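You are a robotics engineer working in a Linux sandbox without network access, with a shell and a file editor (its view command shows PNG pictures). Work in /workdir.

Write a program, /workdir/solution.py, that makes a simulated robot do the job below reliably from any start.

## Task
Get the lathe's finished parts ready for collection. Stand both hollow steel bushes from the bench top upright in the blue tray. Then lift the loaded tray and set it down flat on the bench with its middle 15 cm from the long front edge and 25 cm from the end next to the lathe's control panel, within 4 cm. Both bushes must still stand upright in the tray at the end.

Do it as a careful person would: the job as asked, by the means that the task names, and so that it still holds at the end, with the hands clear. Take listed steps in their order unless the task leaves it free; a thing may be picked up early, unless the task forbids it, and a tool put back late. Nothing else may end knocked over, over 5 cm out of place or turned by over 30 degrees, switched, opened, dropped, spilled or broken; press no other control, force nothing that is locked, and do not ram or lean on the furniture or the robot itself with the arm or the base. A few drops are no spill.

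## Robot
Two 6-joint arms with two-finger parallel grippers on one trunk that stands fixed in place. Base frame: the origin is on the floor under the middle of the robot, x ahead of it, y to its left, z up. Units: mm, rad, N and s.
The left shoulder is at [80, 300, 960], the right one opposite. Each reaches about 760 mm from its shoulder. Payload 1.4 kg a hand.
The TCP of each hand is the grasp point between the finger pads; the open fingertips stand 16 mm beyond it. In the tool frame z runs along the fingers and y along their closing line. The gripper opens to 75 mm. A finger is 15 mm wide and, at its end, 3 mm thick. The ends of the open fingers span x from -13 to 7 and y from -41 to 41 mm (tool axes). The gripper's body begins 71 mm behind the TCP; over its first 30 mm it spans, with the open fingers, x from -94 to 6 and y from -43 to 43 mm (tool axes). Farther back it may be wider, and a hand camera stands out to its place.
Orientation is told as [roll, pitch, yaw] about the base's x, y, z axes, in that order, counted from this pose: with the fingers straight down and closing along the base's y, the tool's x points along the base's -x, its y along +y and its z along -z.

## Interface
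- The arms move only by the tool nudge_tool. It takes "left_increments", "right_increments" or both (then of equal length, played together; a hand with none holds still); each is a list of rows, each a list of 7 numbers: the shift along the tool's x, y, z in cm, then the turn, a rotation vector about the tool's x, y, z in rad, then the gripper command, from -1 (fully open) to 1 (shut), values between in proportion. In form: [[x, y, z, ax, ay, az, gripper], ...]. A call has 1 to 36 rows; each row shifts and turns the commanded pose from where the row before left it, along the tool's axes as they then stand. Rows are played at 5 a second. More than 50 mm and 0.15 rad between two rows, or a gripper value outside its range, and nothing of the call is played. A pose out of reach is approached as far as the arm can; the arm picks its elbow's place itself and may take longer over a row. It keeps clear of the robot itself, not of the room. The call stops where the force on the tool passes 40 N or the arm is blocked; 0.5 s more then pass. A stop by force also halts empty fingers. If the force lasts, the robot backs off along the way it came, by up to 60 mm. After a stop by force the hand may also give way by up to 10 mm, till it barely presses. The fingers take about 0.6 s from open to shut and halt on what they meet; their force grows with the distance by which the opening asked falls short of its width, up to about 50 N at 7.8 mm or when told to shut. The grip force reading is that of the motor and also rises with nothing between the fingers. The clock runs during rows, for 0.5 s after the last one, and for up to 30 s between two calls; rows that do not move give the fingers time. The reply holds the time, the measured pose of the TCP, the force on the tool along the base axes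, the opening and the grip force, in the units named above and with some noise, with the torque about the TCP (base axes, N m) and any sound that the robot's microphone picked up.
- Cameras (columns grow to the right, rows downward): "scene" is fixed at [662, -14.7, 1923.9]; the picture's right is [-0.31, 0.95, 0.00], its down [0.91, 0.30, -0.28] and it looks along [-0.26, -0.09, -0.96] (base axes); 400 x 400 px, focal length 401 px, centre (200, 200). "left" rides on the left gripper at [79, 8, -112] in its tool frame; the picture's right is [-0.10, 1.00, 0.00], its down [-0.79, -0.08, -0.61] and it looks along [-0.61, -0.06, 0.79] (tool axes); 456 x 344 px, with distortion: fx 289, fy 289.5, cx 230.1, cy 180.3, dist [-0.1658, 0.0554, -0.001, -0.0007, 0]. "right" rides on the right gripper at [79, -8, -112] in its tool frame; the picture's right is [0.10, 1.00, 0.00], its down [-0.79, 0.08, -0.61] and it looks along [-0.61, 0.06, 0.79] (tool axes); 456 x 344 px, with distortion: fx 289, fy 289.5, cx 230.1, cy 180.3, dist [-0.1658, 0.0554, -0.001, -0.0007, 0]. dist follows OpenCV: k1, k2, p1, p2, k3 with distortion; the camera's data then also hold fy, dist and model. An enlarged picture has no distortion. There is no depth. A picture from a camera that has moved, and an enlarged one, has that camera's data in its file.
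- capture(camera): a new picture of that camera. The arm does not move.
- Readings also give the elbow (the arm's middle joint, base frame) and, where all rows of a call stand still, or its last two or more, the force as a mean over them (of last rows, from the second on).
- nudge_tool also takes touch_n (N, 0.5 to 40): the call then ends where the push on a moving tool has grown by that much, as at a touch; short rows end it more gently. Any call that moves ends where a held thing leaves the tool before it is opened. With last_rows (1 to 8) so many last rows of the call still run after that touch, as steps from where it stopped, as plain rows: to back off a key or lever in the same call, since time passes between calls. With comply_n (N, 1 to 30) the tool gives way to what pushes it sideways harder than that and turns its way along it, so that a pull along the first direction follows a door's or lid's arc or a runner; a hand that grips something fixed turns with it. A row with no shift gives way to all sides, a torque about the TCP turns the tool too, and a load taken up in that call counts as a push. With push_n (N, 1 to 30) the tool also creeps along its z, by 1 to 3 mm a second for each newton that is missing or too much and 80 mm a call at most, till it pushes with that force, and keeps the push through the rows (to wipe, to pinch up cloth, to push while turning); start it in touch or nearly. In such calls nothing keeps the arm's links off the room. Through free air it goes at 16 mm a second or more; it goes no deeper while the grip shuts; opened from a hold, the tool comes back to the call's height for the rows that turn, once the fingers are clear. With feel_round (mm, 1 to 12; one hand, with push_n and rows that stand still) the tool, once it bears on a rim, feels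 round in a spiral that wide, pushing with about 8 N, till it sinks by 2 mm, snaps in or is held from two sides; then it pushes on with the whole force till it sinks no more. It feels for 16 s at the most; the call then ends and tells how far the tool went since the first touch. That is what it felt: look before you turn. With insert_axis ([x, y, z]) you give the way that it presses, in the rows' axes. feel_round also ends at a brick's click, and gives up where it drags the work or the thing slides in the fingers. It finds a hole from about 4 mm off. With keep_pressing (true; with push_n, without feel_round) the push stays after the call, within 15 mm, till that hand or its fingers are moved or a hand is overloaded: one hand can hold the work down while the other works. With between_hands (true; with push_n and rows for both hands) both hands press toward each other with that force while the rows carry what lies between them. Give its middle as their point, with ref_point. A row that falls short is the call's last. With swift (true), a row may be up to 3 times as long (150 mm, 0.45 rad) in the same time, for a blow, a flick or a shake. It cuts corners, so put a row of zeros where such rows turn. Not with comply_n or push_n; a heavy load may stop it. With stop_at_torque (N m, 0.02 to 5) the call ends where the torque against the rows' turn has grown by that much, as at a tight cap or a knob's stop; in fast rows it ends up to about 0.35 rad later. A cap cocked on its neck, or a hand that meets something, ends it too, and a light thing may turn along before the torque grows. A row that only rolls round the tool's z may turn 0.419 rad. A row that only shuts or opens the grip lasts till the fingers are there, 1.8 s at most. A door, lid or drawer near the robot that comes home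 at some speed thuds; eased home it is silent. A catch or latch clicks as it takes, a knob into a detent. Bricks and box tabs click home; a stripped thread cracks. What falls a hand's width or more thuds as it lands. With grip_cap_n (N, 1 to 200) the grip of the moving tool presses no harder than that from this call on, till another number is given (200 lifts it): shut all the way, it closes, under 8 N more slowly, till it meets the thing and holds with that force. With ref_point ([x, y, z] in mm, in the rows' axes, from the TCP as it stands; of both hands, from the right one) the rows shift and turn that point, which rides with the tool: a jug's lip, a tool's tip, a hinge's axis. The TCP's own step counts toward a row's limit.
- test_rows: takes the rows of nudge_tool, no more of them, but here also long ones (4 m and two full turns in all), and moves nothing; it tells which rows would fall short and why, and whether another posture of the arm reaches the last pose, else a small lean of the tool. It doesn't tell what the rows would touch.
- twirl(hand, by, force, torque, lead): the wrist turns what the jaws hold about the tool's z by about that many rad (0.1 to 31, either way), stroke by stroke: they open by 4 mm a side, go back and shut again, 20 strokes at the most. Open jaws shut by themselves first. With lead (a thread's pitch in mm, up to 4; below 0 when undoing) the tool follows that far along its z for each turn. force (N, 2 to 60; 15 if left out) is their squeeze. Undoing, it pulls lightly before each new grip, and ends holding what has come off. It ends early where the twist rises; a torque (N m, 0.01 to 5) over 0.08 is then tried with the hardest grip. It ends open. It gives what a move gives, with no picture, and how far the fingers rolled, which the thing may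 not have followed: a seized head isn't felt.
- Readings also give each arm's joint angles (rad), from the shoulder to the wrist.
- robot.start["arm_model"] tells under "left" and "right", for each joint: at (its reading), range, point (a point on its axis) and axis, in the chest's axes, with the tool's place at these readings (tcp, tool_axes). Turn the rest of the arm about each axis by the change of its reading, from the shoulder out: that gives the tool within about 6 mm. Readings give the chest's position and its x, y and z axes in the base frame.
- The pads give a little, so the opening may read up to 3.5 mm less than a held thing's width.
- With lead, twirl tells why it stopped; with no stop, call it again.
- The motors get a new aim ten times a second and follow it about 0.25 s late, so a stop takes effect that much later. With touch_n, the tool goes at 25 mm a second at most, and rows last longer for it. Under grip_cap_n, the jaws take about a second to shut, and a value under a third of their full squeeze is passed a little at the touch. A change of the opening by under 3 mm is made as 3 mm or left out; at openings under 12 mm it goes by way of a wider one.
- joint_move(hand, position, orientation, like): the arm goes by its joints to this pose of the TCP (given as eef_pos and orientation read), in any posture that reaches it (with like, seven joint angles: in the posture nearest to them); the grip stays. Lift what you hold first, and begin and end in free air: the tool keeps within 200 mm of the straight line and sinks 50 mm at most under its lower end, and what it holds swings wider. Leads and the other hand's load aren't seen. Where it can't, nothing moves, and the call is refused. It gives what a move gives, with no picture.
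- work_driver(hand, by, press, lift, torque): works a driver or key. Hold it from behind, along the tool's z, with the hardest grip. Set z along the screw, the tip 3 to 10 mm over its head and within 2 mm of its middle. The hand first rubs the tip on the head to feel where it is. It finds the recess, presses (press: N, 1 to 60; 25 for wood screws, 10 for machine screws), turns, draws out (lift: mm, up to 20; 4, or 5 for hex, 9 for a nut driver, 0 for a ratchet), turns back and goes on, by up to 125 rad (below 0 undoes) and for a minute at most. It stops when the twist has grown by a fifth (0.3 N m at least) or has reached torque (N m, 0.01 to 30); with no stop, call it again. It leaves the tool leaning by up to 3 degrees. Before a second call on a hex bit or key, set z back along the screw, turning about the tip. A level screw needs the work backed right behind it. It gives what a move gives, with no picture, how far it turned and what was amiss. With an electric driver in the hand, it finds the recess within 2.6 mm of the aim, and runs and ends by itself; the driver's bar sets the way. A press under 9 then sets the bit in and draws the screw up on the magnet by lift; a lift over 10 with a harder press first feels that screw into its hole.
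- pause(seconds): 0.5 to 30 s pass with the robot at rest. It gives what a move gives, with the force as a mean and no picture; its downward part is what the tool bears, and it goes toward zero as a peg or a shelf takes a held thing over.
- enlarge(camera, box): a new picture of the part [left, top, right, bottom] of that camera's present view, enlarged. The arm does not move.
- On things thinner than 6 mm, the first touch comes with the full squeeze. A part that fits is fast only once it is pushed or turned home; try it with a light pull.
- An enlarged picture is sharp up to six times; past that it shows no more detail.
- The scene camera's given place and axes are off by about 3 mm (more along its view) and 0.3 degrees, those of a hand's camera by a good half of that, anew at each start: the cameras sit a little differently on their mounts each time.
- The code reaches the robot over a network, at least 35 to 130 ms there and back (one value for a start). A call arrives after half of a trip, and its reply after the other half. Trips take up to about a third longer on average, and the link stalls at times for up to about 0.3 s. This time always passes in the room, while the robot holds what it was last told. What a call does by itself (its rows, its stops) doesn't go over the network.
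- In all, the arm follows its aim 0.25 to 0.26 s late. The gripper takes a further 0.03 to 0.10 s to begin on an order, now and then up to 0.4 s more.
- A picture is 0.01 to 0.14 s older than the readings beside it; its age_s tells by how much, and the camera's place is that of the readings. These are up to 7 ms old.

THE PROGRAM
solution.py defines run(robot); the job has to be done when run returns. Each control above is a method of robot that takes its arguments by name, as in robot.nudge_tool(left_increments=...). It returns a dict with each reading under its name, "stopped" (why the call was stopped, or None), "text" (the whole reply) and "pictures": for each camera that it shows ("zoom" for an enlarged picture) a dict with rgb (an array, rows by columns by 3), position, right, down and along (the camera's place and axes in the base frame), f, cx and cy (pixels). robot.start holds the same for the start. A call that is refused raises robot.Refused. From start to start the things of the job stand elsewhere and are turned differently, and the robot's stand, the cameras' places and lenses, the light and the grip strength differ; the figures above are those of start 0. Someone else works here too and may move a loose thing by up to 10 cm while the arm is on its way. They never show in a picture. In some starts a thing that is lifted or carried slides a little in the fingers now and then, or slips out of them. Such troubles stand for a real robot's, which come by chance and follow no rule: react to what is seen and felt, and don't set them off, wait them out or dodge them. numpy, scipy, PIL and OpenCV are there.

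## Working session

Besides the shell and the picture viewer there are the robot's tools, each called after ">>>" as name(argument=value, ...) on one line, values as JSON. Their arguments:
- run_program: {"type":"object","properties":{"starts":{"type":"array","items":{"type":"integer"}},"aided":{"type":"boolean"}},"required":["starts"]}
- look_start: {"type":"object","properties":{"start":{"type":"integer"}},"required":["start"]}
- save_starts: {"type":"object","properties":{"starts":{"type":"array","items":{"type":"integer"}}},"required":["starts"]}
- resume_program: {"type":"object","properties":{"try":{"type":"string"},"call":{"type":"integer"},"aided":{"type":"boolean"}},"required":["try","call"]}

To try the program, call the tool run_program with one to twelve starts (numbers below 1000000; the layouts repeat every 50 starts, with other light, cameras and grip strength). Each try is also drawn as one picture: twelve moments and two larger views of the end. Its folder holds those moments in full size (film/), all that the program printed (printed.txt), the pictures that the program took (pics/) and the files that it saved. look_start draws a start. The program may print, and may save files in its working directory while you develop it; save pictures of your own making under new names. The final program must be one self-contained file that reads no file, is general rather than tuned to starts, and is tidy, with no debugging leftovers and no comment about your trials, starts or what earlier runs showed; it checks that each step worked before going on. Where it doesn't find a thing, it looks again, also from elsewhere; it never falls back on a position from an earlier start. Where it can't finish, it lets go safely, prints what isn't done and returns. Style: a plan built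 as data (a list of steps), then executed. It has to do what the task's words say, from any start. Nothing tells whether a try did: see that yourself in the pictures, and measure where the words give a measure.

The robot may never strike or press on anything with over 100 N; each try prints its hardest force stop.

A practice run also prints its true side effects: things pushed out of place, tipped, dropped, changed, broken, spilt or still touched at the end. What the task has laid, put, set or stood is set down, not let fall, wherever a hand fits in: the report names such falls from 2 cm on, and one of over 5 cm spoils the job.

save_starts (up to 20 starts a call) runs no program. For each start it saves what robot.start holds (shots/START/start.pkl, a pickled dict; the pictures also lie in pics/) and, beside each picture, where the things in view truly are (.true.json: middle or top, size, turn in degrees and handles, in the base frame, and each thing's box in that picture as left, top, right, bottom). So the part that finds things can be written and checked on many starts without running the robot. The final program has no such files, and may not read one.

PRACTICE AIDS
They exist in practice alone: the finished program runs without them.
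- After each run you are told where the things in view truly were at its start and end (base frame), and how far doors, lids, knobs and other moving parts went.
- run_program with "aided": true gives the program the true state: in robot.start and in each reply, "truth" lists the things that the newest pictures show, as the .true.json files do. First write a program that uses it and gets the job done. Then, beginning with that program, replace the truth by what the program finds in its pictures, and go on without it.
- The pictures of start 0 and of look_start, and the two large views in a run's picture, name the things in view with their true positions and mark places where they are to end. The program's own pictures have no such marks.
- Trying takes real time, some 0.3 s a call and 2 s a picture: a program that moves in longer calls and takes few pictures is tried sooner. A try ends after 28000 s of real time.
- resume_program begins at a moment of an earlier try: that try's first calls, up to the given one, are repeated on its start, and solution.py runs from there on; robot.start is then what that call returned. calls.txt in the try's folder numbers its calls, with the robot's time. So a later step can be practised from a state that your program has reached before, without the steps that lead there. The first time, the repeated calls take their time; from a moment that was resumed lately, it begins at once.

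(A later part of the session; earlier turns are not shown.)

```bash
cd /workdir && cat src/f_job.py
```

```text
# ---------------------------------------------------------------- the job

FROM_FRONT, FROM_END, PLACED_WITHIN = 150.0, 250.0, 18.0
STANDING_MATCH, FALLEN_MATCH, HAND_MATCH = 0.42, 0.36, 0.25
BUSH_SAG, TRAY_SAG = 12.0, 20.0  # mm by which an arm sinks under the load
GRIP_GIVE, WRIST_GIVE = 0.07, 0.085  # rad by which the loaded tray tips in the pinch and bends the wrist
BUSH_SLIDE, TRAY_SLIDE = 7.0, 10.0  # mm by which a held thing may seem to sink in the fingers without having slid
ROUNDS, TROUBLES = 60, 20


class Job:
    def __init__(self, robot):
        self.bench, self.scene, self.arms = Bench(), SceneCamera(robot), [Arm(robot, hand) for hand in SIDE]
        self.first_view, self.likeness, self.attempt, self.set_down = None, None, None, False

    # -- looking

    def park(self):
        for arm in self.arms:
            arm.park()

    def viewpoints(self):
        """Cameras to look with: the fixed one, and after it each hand's from several places over the bench."""
        yield self.scene
        yield self.scene
        for arm in self.arms:
            for azimuth in np.radians([15, -15, -45]) * SIDE[arm.hand]:
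                with suppress(Trouble):
                    arm.sweep(arm_root(arm.hand) + 450 * heading(azimuth) + 90 * UP, tool_frame(azimuth, 0.55))
                yield arm
            arm.park()

    def survey(self):
        """With the arms out of the way, find the tray, both bushes and what else lies about."""
        bench = self.bench
        self.park()
        bench.bushes, tray_seen = [], False
        for camera in self.viewpoints():
            view = camera.look()
            if camera is self.scene:
                overview, self.first_view = view, self.first_view or view
            tray_seen = tray_seen or self.find_tray(view)
            if tray_seen:
                self.find_standing(camera, view)
            if tray_seen and len(bench.bushes) < 2 and camera is self.scene:
                self.find_fallen(view)
            if len(bench.bushes) == 2:
                break
        self.park()
        if not tray_seen:
            raise Trouble("the tray is not seen")
        self.likeness = bench_likeness(overview, bench.tray + 200 * heading(0))
        if bench.front is None:
            self.find_front()
        bench.map_clutter(overview, self.likeness)

    def find_tray(self, view):
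        """Look for the tray all over a wide picture, and where it was last seen; whether it was found."""
        bench = self.bench
        middle, yaw, match = spot_tray(view)
        guesses = [(middle, turn(yaw * UP))] + [(bench.tray, bench.tray_axes)] * (bench.tray is not None)
        fits = [fit_tray(view, *guess, (20, 0.01, 0.1, 1e-4)) for guess in guesses]
        middle, axes, share = max(fits, key=lambda fit: fit[2])
        note("  tray", middle, "%.1f match %.2f share %.2f" % (np.degrees(yaw), match, share), TR("tray"))  #DBG
        if match < 0.45 or share < 0.35:
            return False
        bench.place_tray(middle, np.arctan2(axes[1, 0], axes[0, 0]))
        return True

    def new_places(self, places, apart=25):
        """The first few of these places that are on the bench and so far apart from the bushes already found."""
        bench = self.bench
        places = [p for p in places if bench.front is None or bench.from_front(p) > -15]
        return [p for p in places if all(np.linalg.norm((p - bush.middle)[:2]) > apart for bush in bench.bushes)][:5]

    def find_standing(self, camera, view):
        """Look closer at what seems to be a standing bush in a wide picture; a hand's camera places it less surely."""
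        bench, (depth, tilt, apart) = self.bench, (0, 0, 25) if camera is self.scene else (12, 0.08, 55)
        for place in self.new_places(spot_standing(view)):
            if len(bench.bushes) < 2:
                guess = Bush.standing(bench.ground(place))
                bush, match = fit_bush(camera.look(guess.middle, 70), [guess], bench.in_sight, 9, depth, tilt)
                note("  bush", bush.middle, "%.2f" % match, TR("bush", bush.middle))  #DBG
                if match > STANDING_MATCH and self.new_places([bush.middle], apart):
                    bench.bushes.append(Bush.standing(bench.ground(bush.middle)))

    def find_fallen(self, view):
        """Look closer at what is new in a picture of the fixed camera, for a bush that has fallen over."""
        bench, fits = self.bench, []
        for place in self.new_places(spot_new(view, self.first_view)):
            guesses = [Bush.lying(bench.ground(place), yaw) for yaw in np.radians(np.arange(0, 360, 10))]
            fits.append(fit_bush(self.scene.look(guesses[0].middle, 70), guesses, bench.in_sight, 15, 0, 0.12))
            note("  lying %.0f" % np.degrees(fits[-1][0].yaw), fits[-1][0].middle, "%.2f" % fits[-1][1], TR("bush", place))  #DBG
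        for bush, match in sorted(fits, key=lambda fit: -fit[1]):
            if match > FALLEN_MATCH and len(bench.bushes) < 2 and self.new_places([bush.middle]):
                bench.bushes.append(Bush.lying(bench.ground(bush.middle), bush.yaw))

    def find_front(self):
        """Find the bench's long front edge, which runs between the robot and the tray."""
        tray = self.bench.tray
        best = (0.0, None, 0.0)
        for angle in np.radians(np.arange(120, 241, 1.0)):
            def allowed(points):
                from_tray = (points - tray) @ heading(angle)
                return (from_tray > 10) & (from_tray < 420) & (points[..., 0] > 180)
            best = max(best, bench_edge(self.likeness, [angle], allowed), key=lambda edge: edge[2])
        angle, point, length = best
        note("  front", np.degrees(angle), point, length)  #DBG
        if length < 150:
            raise Trouble("the bench's front edge is not seen")
        angle, point, _ = bench_edge(self.likeness, angle + np.radians(np.arange(-1, 1.1, 0.2)),
                                     lambda points: np.abs((points - point) @ heading(angle)) < 25)
        self.bench.front, self.bench.back = point, -heading(angle)

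    def find_goal(self):
        """Find the bench's end by the lathe's control panel, on the robot's left, and measure off the tray's place."""
        bench, arm = self.bench, self.arms[0]
        left = np.cross(UP, bench.back)
        outward = np.arctan2(left[1], left[0])

        def allowed(points):
            return ((points - bench.tray) @ left > 100) & (np.abs(bench.from_front(points) - 250) < 250)

        _, point, length = bench_edge(self.likeness, [outward], allowed)
        note("  end", point, length)  #DBG
        if length < 100:
            point = bench.front + 100 * bench.back
            point += left * ((arm_root("left") - point) @ left + 150)
            for _ in range(4):
                arm.look_along(point, outward - np.pi / 2)
                view = arm.look()
                likeness = bench_likeness(view, point - 120 * left)
                angle, seen, length = bench_edge(likeness, outward + np.radians(np.arange(-8, 8.1, 0.5)), allowed)
                offset = (seen - view["position"]) @ heading(angle)
                note("  end by hand", np.degrees(angle - outward), seen, length, offset)  #DBG
                point = point + left * ((view["position"] - point) @ left + (offset if length > 50 else 100))
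                if length > 50 and abs(offset) < 35:
                    break
            else:
                raise Trouble("the bench's end is not seen")
        corner = bench.front + left * ((point - bench.front) @ left)
        bench.goal = np.append((corner + FROM_FRONT * bench.back - FROM_END * left)[:2], BENCH_Z)
        note("  goal", bench.goal)  #DBG

    def sight_bush(self, arm, bush, span):
        """Check by an arm's camera that a bush is within span of its known place, and correct the arm by it."""
        seen, match = fit_bush(arm.look(bush.middle, span + 38), [bush], self.bench.in_sight, span, span, 0.08)
        twist = np.cross(bush.axis, seen.axis)
        note("  sight bush", seen.middle - bush.middle, np.degrees(twist), "%.2f" % match, TR("bush", bush.middle))  #DBG
        least_match = np.interp(span, (10, 30), (0.8, 1)) * HAND_MATCH
        if match < least_match or np.linalg.norm(seen.middle - bush.middle) > 1.2 * span + 2:
            raise Trouble("the bush is no longer where it was")
        bush.middle = arm.learn(seen.middle, bush.middle, 0.4 * twist)

    def sight_tray(self, arm):
        """Correct the arm by its camera's view of the tray; whether the tray was where it had been seen."""
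        bench = self.bench
        middle, axes, share = fit_tray(arm.look(), bench.tray, bench.tray_axes, (7, 6, 0.05, 0.04), arm.pose()[0])
        twist = Rotation.from_matrix(axes @ bench.tray_axes.T).as_rotvec()
        near = bench.ground(arm.pose()[0])
        seen = middle + axes @ bench.in_tray_frame(near)
        note("  sight tray", seen - near, np.degrees(twist), "%.2f" % share, TR("tray"))  #DBG
        if share < 0.15 or np.linalg.norm(seen - near) > 32 or np.linalg.norm(twist) > 0.2:
            return False
        arm.learn(seen, near, twist)
        return True

    # -- bushes

    def load_bush(self):
        """Make the next move toward having both bushes at their spots in the tray."""
        bench = self.bench
        self.set_down = False
        carry = bench.plan_carry(self.arms)
        if not carry.loose:
            raise Trouble("a bush is not seen")
        for bush in carry.loose:
            if not bush.upright:
                return self.right_bush(bush)
        moves = {bush: bench.plan_loading(self.arms, bush, carry.spots) for bush in carry.loose}
        note("PLAN", [(m.hold.arm.hand, m.bush.middle, "cost %.1f lean %.0f" % (m.cost, np.degrees(np.arccos(-m.axes[2, 2])))) for m in moves.values() if m], "| carry %.1f" % carry.cost, carry.arm.hand, carry.point)  #DBG
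        for bush, move in moves.items():
            pull = None if move and move.cost < 14 else cheapest(bench.plan_pull(arm, bush) for arm in self.arms)
            if pull and (len(bench.failed) < TROUBLES / 2 or not any(moves.values())):
                return self.pull_nearer(bush, pull)
        move = cheapest(moves.values())
        if not move:
            relays = [bench.plan_loading(self.arms, bush, bench.midway_spots(bush)) for bush in moves]
            return self.move_bush(cheapest(relays))
        arm, held = move.hold.arm, self.take(move.bush, move.hold)
        for _ in range(3):
            self.bring(move, held)
            before = bench.tray
            self.find_tray(self.scene.look())
            if np.linalg.norm(bench.tray - before) < 8 and self.sight_tray(arm):
                return self.leave(move, held)
            move = bench.best_spot(move.bush, move.hold, carry.spots)
            if not move:
                break
        raise Trouble("the tray is no longer where it was")

    def right_bush(self, bush):
        """Stand a fallen bush up again, or bring it to where that can be done."""
        move = self.bench.plan_righting(self.arms, bush, PLAIN_SLANTS)
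        pull = None if move else cheapest(self.bench.plan_pull(arm, bush) for arm in self.arms)
        if pull:
            return self.pull_nearer(bush, pull)
        self.move_bush(move or self.bench.plan_righting(self.arms, bush, FAR_SLANTS))

    def move_bush(self, move):
        """Put a bush at another place on the bench."""
        if not move:
            raise Trouble("a bush is out of reach")
        note("MOVE %.0f" % move.cost, move.hold.width, move.hold.offset, np.degrees(np.arccos(-move.hold.axes[2, 2])), np.degrees(np.arcsin(move.hold.axes[2, 1])), move.goal.middle, move.goal.axis)  #DBG
        held = self.take(move.bush, move.hold)
        self.bring(move, held)
        self.leave(move, held)

    def pull_nearer(self, bush, pull):
        """Slide a bush that is badly placed for a grip toward the robot, with the fingers pressing on its top."""
        arm, was = pull.arm, copy(bush)
        self.attempt = arm.hand, bush.middle + pull.offset, pull.axes
        out = heading(bearing(arm.hand, bush.middle)[0])
        arm.opening = pull.opening
        arm.sweep(bush.middle + pull.offset - 60 * out + 45 * UP, pull.axes)
        for span, back, up in ((34, 55, 32), (10, 42, 22)):
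            self.sight_bush(arm, bush, span)
            arm.line(bush.middle + pull.offset - back * out + up * UP, step=10)
            arm.settle(4)
        self.sight_bush(arm, bush, 10)
        pull = self.bench.plan_pull(arm, bush, [pull.side])
        if not pull:
            raise Trouble("a bush is out of reach")
        note("PULL r %.0f cost %.1f beyond %.0f lean %.0f" % (bearing(arm.hand, bush.foot)[1], pull.cost, (pull.offset + 16 * pull.axes[:, 2]) @ out, np.degrees(np.arccos(-pull.axes[2, 2]))), pull.stroke, "open", pull.opening, arm.joints(bush.middle + pull.offset, pull.axes))  #DBG
        arm.opening = pull.opening
        arm.line(bush.middle + pull.offset + 14 * UP, pull.axes, step=8)
        arm.settle(4)
        arm.line(bush.middle + pull.offset - PRESS * UP, step=5)
        SHOT(self, bush, arm)  #DBG
        arm.line(arm.aim[0] + pull.stroke, step=5)
        SHOT(self, bush, arm)  #DBG
        arm.line(arm.aim[0] + 60 * UP, step=8)
        arm.park()
        seen, match = fit_bush(self.scene.look(was.middle, 70), [was], self.bench.in_sight, 9)
        note("  pulled", seen.middle - was.middle, "%.2f" % match)  #DBG
        if match > STANDING_MATCH and np.linalg.norm(seen.middle - was.middle) < 1:
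            raise Trouble("the bush did not follow the finger")
        self.attempt = None

    def take(self, bush, hold):
        """Close in on a bush by sight and grip it; returns the bush in the tool's frame."""
        arm, R = hold.arm, hold.axes
        self.attempt = arm.hand, bush.middle + hold.offset, R
        arm.opening = BUSH_OPENING if bush.upright else hold.width + 16
        arm.sweep(stand_off(bush.middle + hold.offset, R), R)
        for span, back, up in ((30, 60, 5), (10, 32, 0), (8, 0, 0)):
            self.sight_bush(arm, bush, span)
            arm.line(bush.middle + hold.offset - back * R[:, 2] + up * UP, R, step=15)
            arm.settle(3.5 if back < 50 else 12, tries=2)
        p, R = arm.pose()
        arm.grip(0)
        if not hold.width - 5 < arm.width < hold.width + 0.6:
            raise Trouble("the fingers do not hold the bush, or not that alone")
        arm.taken_at, self.attempt = (p, R), None
        arm.trim[0] += BUSH_SAG * UP
        return Bush((bush.middle - p) @ R * [1, 0, 1], bush.axis @ hold.axes)

    def bush_slide(self, arm, held):
        """How far the hand's camera shows the held bush to have slid down in the fingers."""
        p, R = arm.pose()
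        guess = Bush(p + R @ held.middle - 6 * UP, R @ held.axis)
        seen, match = fit_bush(arm.look(guess.middle, 55), [guess], self.bench.in_sight, 12, 1, 0.08)
        slide = 6 + guess.middle[2] - seen.middle[2]
        note("  held bush: slide %.1f match %.2f" % (slide, match), seen.middle - guess.middle, "hand %.0f" % p[2], TR("bush", p))  #DBG
        return slide if match > HAND_MATCH and slide > BUSH_SLIDE else 0.0

    def bring(self, move, held):
        """Lift the held bush and carry it to over its goal; if it slides in the fingers, the hand goes higher."""
        arm, end, rise = move.hold.arm, (move.goal.middle - move.axes @ held.middle, move.axes), np.zeros(3)
        for p, R in self.bench.without(move.bush).way(arm, arm.aim, end, held.rims(), LOW_LIFT):
            arm.travel([(p + rise, R)], 15)
            slide = self.bush_slide(arm, held) * UP
            if slide.any():
                note("BUSH SLID")  #DBG
                held.middle, rise = held.middle - slide @ R, rise + slide
                arm.travel([(p + rise, R)], 15)
        PEEK(self, "bush", arm)  #DBG

    def leave(self, move, held):
        """Set the held bush down at its goal, let go and draw back."""
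        arm, p = move.hold.arm, move.goal.middle - move.axes @ held.middle
        arm.line(*arm.aim)
        arm.settle(4, tries=2)
        arm.line(p + 9 * UP, step=8)
        arm.settle(5, tries=1)
        arm.trim[0] -= BUSH_SAG / 2 * UP
        arm.line(p - 3 * UP, step=4)
        PEEK(self, "bush", arm)  #DBG
        note("  wanted", move.goal.middle, "miss", arm.miss()[0])  #DBG
        arm.taken_at = None
        arm.grip(move.hold.width + 20)
        arm.line(p - 30 * move.axes[:, 2] + 35 * UP, step=12)

    # -- the tray

    def pinch(self, arm, p, R):
        """Close in on a wall of the tray by sight and pinch it; returns the tray's pose in the tool's frame."""
        arm.opening, self.attempt = WALL_OPENING, (arm.hand, p, R)
        arm.sweep(p + 70 * UP, R)
        for height in (55, 34, 0):
            if not self.sight_tray(arm):
                raise Trouble("the tray is no longer where it was")
            arm.line(p + height * UP, R, step=10)
            arm.settle(3 if height < 50 else 12, tries=2)
        held = (self.bench.tray - arm.pose()[0]) @ arm.pose()[1], R.T @ self.bench.tray_axes
        arm.grip(0)
        if not 0.6 < arm.width < 8:
            raise Trouble("the fingers missed the tray's wall")
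        arm.taken_at, self.attempt = arm.pose(), None
        return held

    def has_slid(self, arm, held):
        """Whether the hand's camera shows that the tray's wall has slid part way out of the fingers."""
        p, R = arm.pose()
        middle, axes, share = fit_tray(arm.look(), p + R @ held[0], R @ held[1], (4, 10, 0.04, 0.12), p)
        note("  held: slide %.1f low %.0f tilt %.1f share %.2f" % ((p - middle) @ axes[:, 2] + held[0] @ held[1][:, 2], tray_points(middle, axes)[:, 2].min() - BENCH_Z, np.degrees(np.arccos(axes[2, 2])), share), TR("tray"))  #DBG
        return share > 0.1 and (p - middle) @ axes[:, 2] + held[0] @ held[1][:, 2] > TRAY_SLIDE

    def carry_tray(self):
        """Lift the tray and carry it to its place; if it slides in the fingers, it is set down sooner."""
        bench = self.bench
        plan = bench.plan_carry(self.arms)
        if plan.loose:
            return self.load_bush()
        arm = plan.arm
        p, R = bench.tray + bench.tray_axes @ plan.point, bench.tray_axes @ plan.axes
        note("CARRY", arm.hand, "%.1f" % plan.cost, plan.point, "lean %.0f" % np.degrees(np.arccos(-R[2, 2])), np.degrees(turn_between(bench.tray_axes, plan.end_axes)))  #DBG
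        held = self.pinch(arm, p, R)
        pushed, raising = -arm.miss()[0] * [1, 1, 0] @ R, bench.tray_axes @ np.cross(plan.inward, UP)
        level, bend = turn(raising @ R * GRIP_GIVE), raising * WRIST_GIVE
        arm.trim += [np.cross(bend, R @ TCP_OFFSET) + TRAY_SAG * UP, bend]
        arm.line(p + 8 * UP, R @ level, step=5)
        load = (tray_points(bench.tray, bench.tray_axes) - p) @ R
        end = bench.goal + plan.end_axes @ plan.point, plan.end_axes @ plan.axes
        for leg, (point, axes) in enumerate(bench.but(tray=None, bushes=[]).way(arm, (p, R), end, load, TRAY_LIFT)):
            arm.travel([(point, axes @ level)], 10 if leg else 6, True)
            if self.has_slid(arm, held):
                note("SLID", leg)  #DBG
                break
        point = np.append(point[:2], p[2])
        arm.line(point + 10 * UP, step=5)
        arm.settle(5)
        arm.trim[:] = 0
        arm.line(point - axes @ pushed - 6 * UP, axes, step=4)
        arm.taken_at, self.set_down = None, True
        arm.grip(WALL_OPENING)
        arm.line(point + 70 * UP, step=12)

    def delivered(self):
        return self.set_down and np.linalg.norm(self.bench.tray - self.bench.goal) < PLACED_WITHIN

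    def let_go(self):
        """After trouble, put what a hand still holds back where it was taken, and open the fingers.

        An approach that has failed is kept in mind, so that the next one comes from elsewhere.
        """
        if self.attempt:
            self.bench.failed.append(self.attempt)
        self.attempt = None
        for arm in self.arms:
            if arm.taken_at and arm.width > 0.6:
                p, R = arm.taken_at
                start, end = [(np.append(point[:2], p[2] + HIGH_LIFT), axes) for point, axes in (arm.pose(), (p, R))]
                with suppress(Trouble):
                    arm.travel([start] + between(start, end, step_count(start, end, 50, 0.35)), 10)
                with suppress(Trouble):
                    arm.trim[:] = 0
                    arm.line(np.append(arm.aim[0][:2], p[2]), step=4)
            if not arm.parked:
                arm.taken_at = None
                with suppress(Trouble):
                    arm.grip(max(arm.opening, arm.width + 20, WALL_OPENING))


Step = namedtuple("Step", "name act done")


def run(robot):
    robot = Recorder(robot)  #DBG
    job = Job(robot)
    HARNESS(job)  #DBG
    bench = job.bench
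    plan = [
        Step("find the tray's place on the bench", job.find_goal, lambda: bench.goal is not None),
        Step("stand the first bush in the tray", job.load_bush, lambda: len(bench.loaded()) >= 1),
        Step("stand the second bush in the tray", job.load_bush, lambda: len(bench.loaded()) == 2),
        Step("lift the loaded tray to its place", job.carry_tray, job.delivered),
    ]
    left, troubles = plan, 0
    for rounds_left in range(ROUNDS, -1, -1):
        try:
            job.survey()
            left = [step for step in plan if not step.done()]
            if not left or not rounds_left:
                break
            note("STEP", left[0].name)  #DBG
            left[0].act()
        except (Trouble, robot.Refused) as trouble:
            print("Trouble:", trouble)
            note("TROUBLE", trouble)  #DBG
            job.let_go()
            troubles += 1
            if troubles > TROUBLES:
                break
    with suppress(Trouble, robot.Refused):
        job.park()
    FINAL(job)  #DBG
    print("Not done: " + "; ".join(step.name for step in left) if left else "Done.")
```

```bash
cd /workdir && cat src/e_plan.py
```

```text
# ---------------------------------------------------------------- what is on the bench, and how to get at it

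GRIP_HEIGHT, BUSH_OPENING, WALL_OPENING = 29.0, 54.0, 38.0
LOW_LIFT, HIGH_LIFT, TRAY_LIFT = 20.0, 44.0, 36.0
CLUTTER_HEIGHT, EASY_REACH, PRESS = 28.0, 620.0, 14.0
LEAST_ELBOW = 0.56  # rad; a straighter elbow gains no reach
PLAIN_SLANTS = np.radians(np.arange(-40, 51, 10)), (0, 0.22, -0.22)  # the hand's leans and cants at a lying bush
FAR_SLANTS = np.radians(np.arange(40, 56, 2.5)), (0, 0.22, -0.22, 0.33, -0.33, 0.44, -0.44)

Hold = namedtuple("Hold", "cost arm offset axes width")  # offset: from the bush's middle to the TCP
Move = namedtuple("Move", "cost bush hold goal axes")
Pull = namedtuple("Pull", "cost arm side opening offset axes stroke")
Carry = namedtuple("Carry", "cost arm point axes inward end_axes spots loose")


def cheapest(options):
    """The option of least cost; None where none can be done."""
    possible = (option for option in options if option and np.isfinite(option.cost))
    return min(possible, key=lambda option: option.cost, default=None)


@lru_cache
def hand_shape(hand, *openings):
    """Balls, as middles in the tool frame and radii, that stand for the fingers, the gripper's body and its camera."""
    fingers = [finger_points(opening, side) for opening in openings for side in (1, -1)]
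    points = np.vstack(fingers + [grid(np.linspace(6, -94, 7), np.linspace(-43, 43, 5), (-71, -101))])
    camera = [[85, 8 * SIDE[hand], -120], [65, 4 * SIDE[hand], -122], [40, 0, -125]]
    return np.vstack([points, camera]), np.append(np.zeros(len(points)), [13, 11, 11])


def strain(q):
    """Cost of a posture: high near full stretch and near the joints' limits."""
    if q is None or q[2] < LEAST_ELBOW:
        return np.inf
    beyond = np.maximum([(1.0 - q[2]) / 0.2, (abs(q[3]) - 1.3) / 0.1, (abs(q[5]) - 1.7) / 0.15, (q[2] - 2.4) / 0.15], 0)
    return (beyond ** 2).sum() + 0.5 * (q[4] - np.pi / 2) ** 2 + 0.2 * q[5] ** 2


def stand_off(p, R):
    """Where a hand begins its approach to a grip at this pose."""
    return p + 25 * UP - 70 * R[:, 2]


def lifting_strain(arm, p, R, lift=HIGH_LIFT + 20):
    """Cost of the postures in which a hand comes to a thing at this pose, takes or leaves it and has it lifted."""
    low = strain(arm.joints(p, R))
    if not np.isfinite(low) or arm.joints(stand_off(p, R) + 8 * UP, R) is None:
        return np.inf
    return max(low, strain(arm.joints(p + lift * UP, R)))


def tray_points(middle, axes):
    """Points all over the tray's underside."""
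    return middle + grid(np.linspace(-1, 1, 11), np.linspace(-1, 1, 8), [0]) * np.append(TRAY_HALF, 0) @ axes.T


class Bench:
    """The bench and the things on it, as last seen."""

    def __init__(self):
        self.tray, self.tray_axes, self.bushes = None, None, []
        self.front, self.back, self.goal = None, None, None
        self.clutter, self.failed = np.full(MAP_SHAPE, 99.0), []

    def but(self, **changed):
        """The same bench with other things on it."""
        other = copy(self)
        vars(other).update(changed)
        return other

    def without(self, bush):
        return self.but(bushes=[other for other in self.bushes if other is not bush])

    def in_tray_frame(self, points):
        return (points - self.tray) @ self.tray_axes

    def from_front(self, points):
        return (points - self.front) @ self.back

    def over_tray(self, point):
        return bool((np.abs(self.in_tray_frame(point)[:2]) < TRAY_HALF).all())

    def ground(self, point):
        """The point on the bench or on the tray's floor under a point."""
        return np.append(point[:2], BENCH_Z + TRAY_FLOOR * self.over_tray(point))

    def loaded(self):
        return [bush for bush in self.bushes if bush.upright and self.over_tray(bush.middle)]

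    def place_tray(self, middle, yaw):
        """Note where the tray is now; what stood in it has come along."""
        middle, axes = np.append(middle[:2], BENCH_Z), turn(yaw * UP)
        if self.tray is not None and axes[:, 0] @ self.tray_axes[:, 0] < 0:
            axes = turn((yaw + np.pi) * UP)
        for bush in self.loaded():
            bush.middle = middle + axes @ self.in_tray_frame(bush.middle)
        self.tray, self.tray_axes = middle, axes

    def map_clutter(self, view, likeness):
        """Map the distance to all that lies on the bench besides the tray and the bushes."""
        points = map_points(BENCH_Z)
        taken = (np.nan_to_num(likeness, nan=1) < 0.3) & (self.from_front(points) > 20)
        for share in (0, 0.5, 1):
            level = points + (view["position"] - points) * share * BUSH_HEIGHT / (view["position"][2] - BENCH_Z)
            taken &= (np.abs(self.in_tray_frame(level)[..., :2]) > TRAY_HALF + 7).any(-1)
            for bush in self.bushes:
                taken &= np.linalg.norm((level - bush.middle)[..., :2], axis=-1) > (28 if bush.upright else 36)
        self.clutter = ndimage.distance_transform_edt(~ndimage.binary_opening(taken)) * MAP_STEP

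    # -- room

    def obstacles(self, points):
        """For each kind of obstacle, its level distances from the points and the height of its top."""
        found = [(np.nan_to_num(map_values(self.clutter, points), nan=99), BENCH_Z + CLUTTER_HEIGHT)]
        if self.tray is not None:
            beyond = np.abs(self.in_tray_frame(points)[..., :2]) - TRAY_HALF
            wall = np.maximum(np.linalg.norm(np.maximum(beyond, 0), axis=-1), -beyond.max(-1) - TRAY_WALL)
            found.append((wall, BENCH_Z + TRAY_HEIGHT))
        for bush in self.bushes:
            radius, top = BUSH_RADIUS + 1 if bush.upright else 26, bush.middle[2] + BUSH_HEIGHT / 2
            found.append((np.linalg.norm((points - bush.middle)[..., :2], axis=-1) - radius, top))
        return found

    def distances(self, points):
        """For each kind of obstacle, its distances from the points."""
        return np.array([np.hypot(np.maximum(gap, 0), np.maximum(points[..., 2] - top, 0))
                         for gap, top in self.obstacles(points)])

    def gaps(self, points):
        """Distances of points from the nearest obstacle."""
        return self.distances(points).min(0)

    def in_sight(self, eye, points):
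        """Which of the points no wall of the tray hides from eye."""
        rays = points[:, None] + (eye - points)[:, None] * np.linspace(0, 1, 60)[:, None] ** 2
        inside = (np.abs(self.in_tray_frame(rays)[..., :2]) < TRAY_HALF).all(-1)
        return ~(np.diff(inside) & (rays[:, 1:, 2] < BENCH_Z + TRAY_HEIGHT)).any(1)

    def crowding(self, arm, p, R, *openings):
        """Cost of a pose of a hand by how near it comes to the bench, the things on it and poses that have failed."""
        shape, radii = hand_shape(arm.hand, *openings)
        points = p + shape @ R.T
        over_bench = (points[:, 2] - BENCH_Z - radii)[shape[:, 2] < -30].min()
        gaps = np.append((self.distances(points) - radii).min(1), over_bench)
        cost = ((np.maximum(24 - gaps, 0) / 7) ** 3 + 4 * np.maximum(6 - gaps, 0) ** 2).sum()
        for hand, place, axes in self.failed:
            cost += 10 * (hand == arm.hand) * np.exp(-((p - place) ** 2).sum() / 900 - ((R - axes) ** 2).sum() / 0.2)
        return cost

    def way(self, arm, start, end, load, lift):
        """Poses that carry a load, given as points in the tool frame, from over one pose to over another.

        The load stays lift above the bench, and higher only where it or the hand has to pass over something.
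        """
        shape, radii = hand_shape(arm.hand, 2 * BUSH_RADIUS)
        shape, radii = np.vstack([shape, load]), np.append(radii, np.zeros(len(load)))
        count = step_count(start, end, 50, 0.35)
        poses, heights = [start] + between(start, end, 3 * count), []
        for p, R in poses:
            points = p + shape @ R.T
            floor = np.max([np.where(gap - radii < 14, top + 13, BENCH_Z + lift)
                            for gap, top in self.obstacles(points)], 0)
            heights.append(p[2] + (np.maximum(floor, BENCH_Z + lift) + radii - points[:, 2]).max())
        heights = ndimage.maximum_filter1d(heights, 5, mode="nearest")
        return [(np.append(p[:2], z), R) for (p, R), z in zip(poses[::3], heights[::3])]

    # -- standing bushes

    def best_hold(self, arm, bush, lean):
        """The best heading at which to take or leave an upright bush."""
        best, offset = None, (GRIP_HEIGHT - BUSH_HEIGHT / 2) * UP
        p = bush.middle + offset
        for yaw in bearing(arm.hand, p)[0] + np.radians(np.arange(-60, 61, 10)):
            R = tool_frame(yaw, lean)
            cost = lifting_strain(arm, p, R)
            if cost < (best.cost if best else np.inf):
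                cost += max(self.crowding(arm, p - back * R[:, 2], R, BUSH_OPENING, 2 * BUSH_RADIUS + 6)
                            for back in (0, 20))
                best = cheapest([best, Hold(cost, arm, offset, R, 2 * BUSH_RADIUS)])
        return best

    def best_spot(self, bush, hold, spots):
        """The best move of a bush that is held like this to one of these spots in the tray."""
        rest, moves = self.without(bush), []
        for spot in spots:
            goal = Bush.standing(self.tray + self.tray_axes @ spot)
            leave = rest.best_hold(hold.arm, goal, np.arccos(-hold.axes[2, 2]))
            if leave:
                way = np.linspace(bush.middle, goal.middle, 30)
                blocked = any(np.linalg.norm((way - other.middle)[:, :2], axis=1).min() < 58 for other in rest.bushes)
                cost = hold.cost + leave.cost + 4 * blocked + np.linalg.norm(way[-1] - way[0]) / 100
                moves.append(Move(cost, bush, hold, goal, leave.axes))
        return cheapest(moves)

    def plan_loading(self, arms, bush, spots):
        """The best arm, lean and heading for taking a standing bush into the tray."""
        moves = []
        for arm, lean in product(arms, np.radians(np.arange(20, 58, 2.5))):
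            hold = self.without(bush).best_hold(arm, bush, lean)
            if hold:
                moves.append(self.best_spot(bush, hold._replace(cost=hold.cost + ((lean - 0.6) / 0.3) ** 2), spots))
        return cheapest(moves)

    def midway_spots(self, bush):
        """Free places, in the tray's frame, where both arms reach a bush better than where it stands."""
        points = np.vstack([map_points(BENCH_Z)[::8, ::8].reshape(-1, 3), bush.foot])
        reach = np.max([np.linalg.norm((points - arm_root(hand))[:, :2], axis=1) for hand in SIDE], 0)
        gaps = np.minimum(self.without(bush).gaps(points), self.from_front(points) - 10)
        order = np.argsort(np.maximum(80 - gaps, 0) + np.abs(reach - 480) / 5)
        return [self.in_tray_frame(self.ground(points[k])) for k in order[:6] if reach[k] < reach[-1] - 30]

    def way_to_go(self):
        """Map of how far a bush has still to slide, round all that is in the way, to where it is well gripped."""
        points = map_points(BENCH_Z)[::2, ::2]
        gaps = np.minimum(self.gaps(points), self.from_front(points) + 10)
        reach = np.min([np.linalg.norm((points - arm_root(hand))[..., :2], axis=-1) for hand in SIDE], 0)
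        to_go = 2.5 * np.maximum(reach - EASY_REACH, 0) + 4 * np.maximum(50 - gaps, 0)
        toll, strides = (np.maximum(52 - gaps, 0) / 10) ** 3, 2 * MAP_STEP * np.hypot(*np.mgrid[-1:2, -1:2])
        for _ in range(80):
            to_go = np.minimum(to_go, ndimage.grey_erosion(to_go, structure=-strides) + toll)
        return cv2.resize(to_go, MAP_SHAPE[::-1])

    def plan_pull(self, arm, bush, sides=(1, -1)):
        """The best way to lay a finger, turned flat, over a far bush's top and draw it nearer.

        It should hook over the far rim. Where it falls short of that it bears on the wall beside the bore,
        and the stroke is too short to tip the bush over. Opening the fingers keeps the gripper's body higher.
        """
        rest, azimuth, pulls = self.without(bush), bearing(arm.hand, bush.middle)[0], []
        top, leans = bush.rims()[:, 2].max() - bush.middle[2], np.radians(np.arange(52, 85, 2))
        for beyond, side, opening, yaw, lean in product(np.arange(24, -15, -3), sides, (0, 30), (0, 0.12, 0.24), leans):
            R = tool_frame(azimuth - side * yaw, lean, side * np.pi / 2)
            offset = heading(azimuth) * beyond + UP * (top + 3) - R @ [0, -side * opening / 2, FINGER_TIP]
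            offset += heading(azimuth + side * np.pi / 2) * np.interp(beyond, (15, 24), (9, 3)) * bush.upright
            cost = max(strain(arm.joints(bush.middle + offset + z * UP, R)) for z in (-PRESS, 14))
            if np.isfinite(cost):
                cost += ((24 - beyond) / 3) ** 2 + ((lean - 1) / 0.15) ** 2 + opening / 15
                cost += rest.crowding(arm, bush.middle + offset - 4 * UP, R, opening) / 3
                secure = (beyond > 20 and lean < 1.28) or not bush.upright
                longest = 60 if secure else np.interp(beyond, (10, 24), (16, 36))
                pulls.append(Pull(cost, arm, side, opening, offset, R, longest))
        best, to_go = None, rest.way_to_go()
        for pull in sorted(pulls, key=lambda pull: pull.cost)[:12]:
            for angle, length in product(np.radians(np.arange(-75, 76, 12.5)), pull.stroke * np.array([0.5, 0.75, 1])):
                stroke = -heading(azimuth + angle) * length
                way = np.linspace(rest.ground(bush.middle), rest.ground(bush.middle) + stroke, 7)
                gaps, left = rest.gaps(way), map_values(to_go, way)
                gain = left[0] - (left[2] + left[-1]) / 2
                if gain > length / 8 and gaps.min() >= min(gaps[0] - 1, 2 * FLANGE_RADIUS):
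                    cost, start = pull.cost + 3 * angle ** 2 - gain / 3, bush.middle + pull.offset - 4 * UP
                    cost += max(rest.crowding(arm, start + part * stroke, pull.axes, pull.opening)
                                for part in (0.5, 1)) / 3
                    best = cheapest([best, pull._replace(cost=cost, stroke=stroke)])
        return best

    # -- lying bushes

    def lying_holds(self, arm, bush, slants):
        """The ways to take a lying bush from above, by its sides or by its ends, with these leans and cants."""
        rest, floor = self.without(bush), self.ground(bush.middle)[2]
        for quarter, lean, cant in product(range(4), *slants):
            by_ends = quarter % 2
            width = BUSH_HEIGHT if by_ends else 2 * BUSH_RADIUS
            R = tool_frame(bush.yaw + quarter * np.pi / 2, lean)
            R = turn(bush.axis * cant) @ R
            offset = bush.axis * (0 if by_ends else 6) - 4 * R[:, 2]
            lowest = (bush.middle + offset + finger_points(width + 16, np.sign(-R[2, 1]) or 1) @ R.T)[:, 2].min()
            offset -= R[:, 2] * max(floor + 3 - lowest, 0) / -R[2, 2]
            cost = np.inf if by_ends and cant else lifting_strain(arm, bush.middle + offset, R)
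            if np.isfinite(cost):
                cost += rest.crowding(arm, bush.middle + offset, R, width + 16, width + 4)
                yield Hold(cost + 3 * by_ends + 10 * abs(cant), arm, offset, R, width)

    def free_places(self, arm, bush):
        """Points of the bench or the tray's floor with room for a bush, near this one and nearer to the arm."""
        points = map_points(BENCH_Z)[::6, ::6].reshape(-1, 3)
        points = points[self.from_front(points) > 45]
        gaps = np.minimum(self.without(bush).gaps(points), self.from_front(points) - 35)
        cost = np.maximum(70 - gaps, 0) ** 2 / 150 + np.linalg.norm(points - bush.middle, axis=1) / 50
        reach = np.linalg.norm((points - arm_root(arm.hand))[:, :2], axis=1)
        for limit in np.arange(340, 621, 40):
            ring = np.flatnonzero((reach < limit) & (reach > limit - 40))
            if len(ring):
                best = ring[np.argmin(cost[ring])]
                yield cost[best], self.ground(points[best])

    def righting_moves(self, bush, hold, places):
        """The moves that turn a lying bush, held like this, upright or so nearly that it rights itself."""
        upright = bush.frame.T
        for (cost, ground), yaw in product(places, np.radians(np.arange(0, 360, 20))):
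            for tilt in [np.zeros(3)] + [heading(k * np.pi / 4) * 0.35 for k in range(8)]:
                twist = turn(tilt + 1e-9) @ turn(yaw * UP) @ upright
                rise = BUSH_HEIGHT / 2 * np.cos(np.linalg.norm(tilt)) + FLANGE_RADIUS * np.sin(np.linalg.norm(tilt))
                goal = Bush(ground + rise * UP, twist @ bush.axis)
                yield Move(hold.cost + cost + 4 * tilt.any(), bush, hold, goal, twist @ hold.axes)

    def laying_moves(self, bush, hold, places):
        """The moves that lay a lying bush down again where it can be righted: near the arm and across its reach."""
        for (cost, ground), yaw in product(places, np.radians(np.arange(0, 360, 20))):
            azimuth, reach = bearing(hold.arm.hand, ground)
            cost += hold.cost + 14 + max(reach - 440, 0) / 8 + 10 * abs(np.cos(yaw - azimuth) + 0.2)
            for cant in (0, 0.35, -0.35, 0.7, -0.7) if hold.width == BUSH_HEIGHT else (0,):
                goal = Bush.lying(ground, yaw)
                twist = turn(goal.axis * cant) @ turn((yaw - bush.yaw) * UP)
                yield Move(cost + abs(cant), bush, hold, goal, twist @ hold.axes)

    def plan_righting(self, arms, bush, slants):
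        """The best move that stands a lying bush up, or that lays it where that can be done."""
        rest, best = self.without(bush), None
        places = {arm: list(self.free_places(arm, bush)) for arm in arms}
        holds = sorted((hold for arm in arms for hold in self.lying_holds(arm, bush, slants)), key=lambda hold: hold.cost)
        for moves in (self.righting_moves, self.laying_moves):
            for hold in holds[:30]:
                if moves == self.righting_moves and (hold.width == BUSH_HEIGHT or hold.axes[:, 2] @ bush.axis > -0.15):
                    continue
                for move in moves(bush, hold, places[hold.arm]):
                    if best and move.cost > best.cost:
                        continue
                    start = bush.middle + hold.offset, hold.axes
                    end = move.goal.middle + move.axes @ hold.axes.T @ hold.offset, move.axes
                    cost = move.cost + lifting_strain(hold.arm, *end) + np.linalg.norm(turn_between(start[1], end[1]))
                    if cost < (best.cost if best else np.inf):
                        cost += rest.crowding(hold.arm, *end, hold.width + 16)
                        cost += max(lifting_strain(hold.arm, *pose) for pose in between(start, end, 6)) / 4
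                        best = cheapest([best, move._replace(cost=cost)])
        return best

    # -- the tray

    def plan_carry(self, arms):
        """The best pinch on a wall for carrying the tray, in the tray's frame, with the spots for the loose bushes.

        The bushes go close to that wall, one on each side of the fingers, where their weight twists the grip least.
        """
        carries = []
        for k in range(4):
            inward, along = -heading(k * np.pi / 2), heading((k + 1) * np.pi / 2)
            half, depth, apart = TRAY_HALF[k % 2], (62, 48)[k % 2], (37, 70)[k % 2]
            spots = [inward * (depth - half) + along * side * apart + TRAY_FLOOR * UP for side in (1, -1)]
            placed, loose = [], list(self.bushes)
            for bush in self.loaded():
                foot = self.in_tray_frame(bush.foot)
                misses = np.linalg.norm(np.array(spots) - foot, axis=1)
                if misses.min() < 30:
                    placed.append(foot)
                    spots.pop(int(np.argmin(misses)))
                    loose.remove(bush)
            weight = np.sum(placed + spots, 0) / 3
            loaded = self.but(bushes=[Bush.standing(self.tray + self.tray_axes @ foot) for foot in placed + spots])
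            for offset, sense, lean, arm in product((0, -20, 20), (1, -1), np.radians(np.arange(5, 51, 5)), arms):
                point = inward * (TRAY_WALL / 2 - half) + along * (weight @ along + offset)
                point[2] = TRAY_FLOOR + 2 + FINGER_TIP * np.cos(lean) + 7 * np.sin(lean)
                axes = tool_frame((k + sense) * np.pi / 2, lean)
                cost = (weight - point) @ inward / 6 + abs(offset) / 3 + ((lean - 0.45) / 0.3) ** 2 + 10 * len(loose)
                pose = self.tray + self.tray_axes @ point, self.tray_axes @ axes
                cost += lifting_strain(arm, *pose, TRAY_LIFT + 50)
                if np.isfinite(cost):
                    cost += loaded.crowding(arm, *pose, WALL_OPENING)
                    carries.append(Carry(cost, arm, point, axes, inward, None, spots, loose))
        best, bare = None, self.but(tray=None, bushes=[])
        for carry in sorted(carries, key=lambda carry: carry.cost):
            for angle in np.radians(np.arange(-90, 91, 5)) if best is None or carry.cost < best.cost else ():
                end = turn(angle * UP) @ self.tray_axes
                pose = self.goal + end @ carry.point, end @ carry.axes
                cost = carry.cost + lifting_strain(carry.arm, *pose, TRAY_LIFT + 50)
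                cost += abs(angle) + np.abs(self.back @ end)[:2] @ TRAY_HALF / 25
                if cost < (best.cost if best else np.inf):
                    cost += np.maximum(15 - bare.gaps(tray_points(self.goal, end)), 0).sum() / 15
                    best = cheapest([best, carry._replace(cost=cost, end_axes=end)])
        if best is None:
            raise Trouble("no hand can carry the tray to its place")
        return best
```

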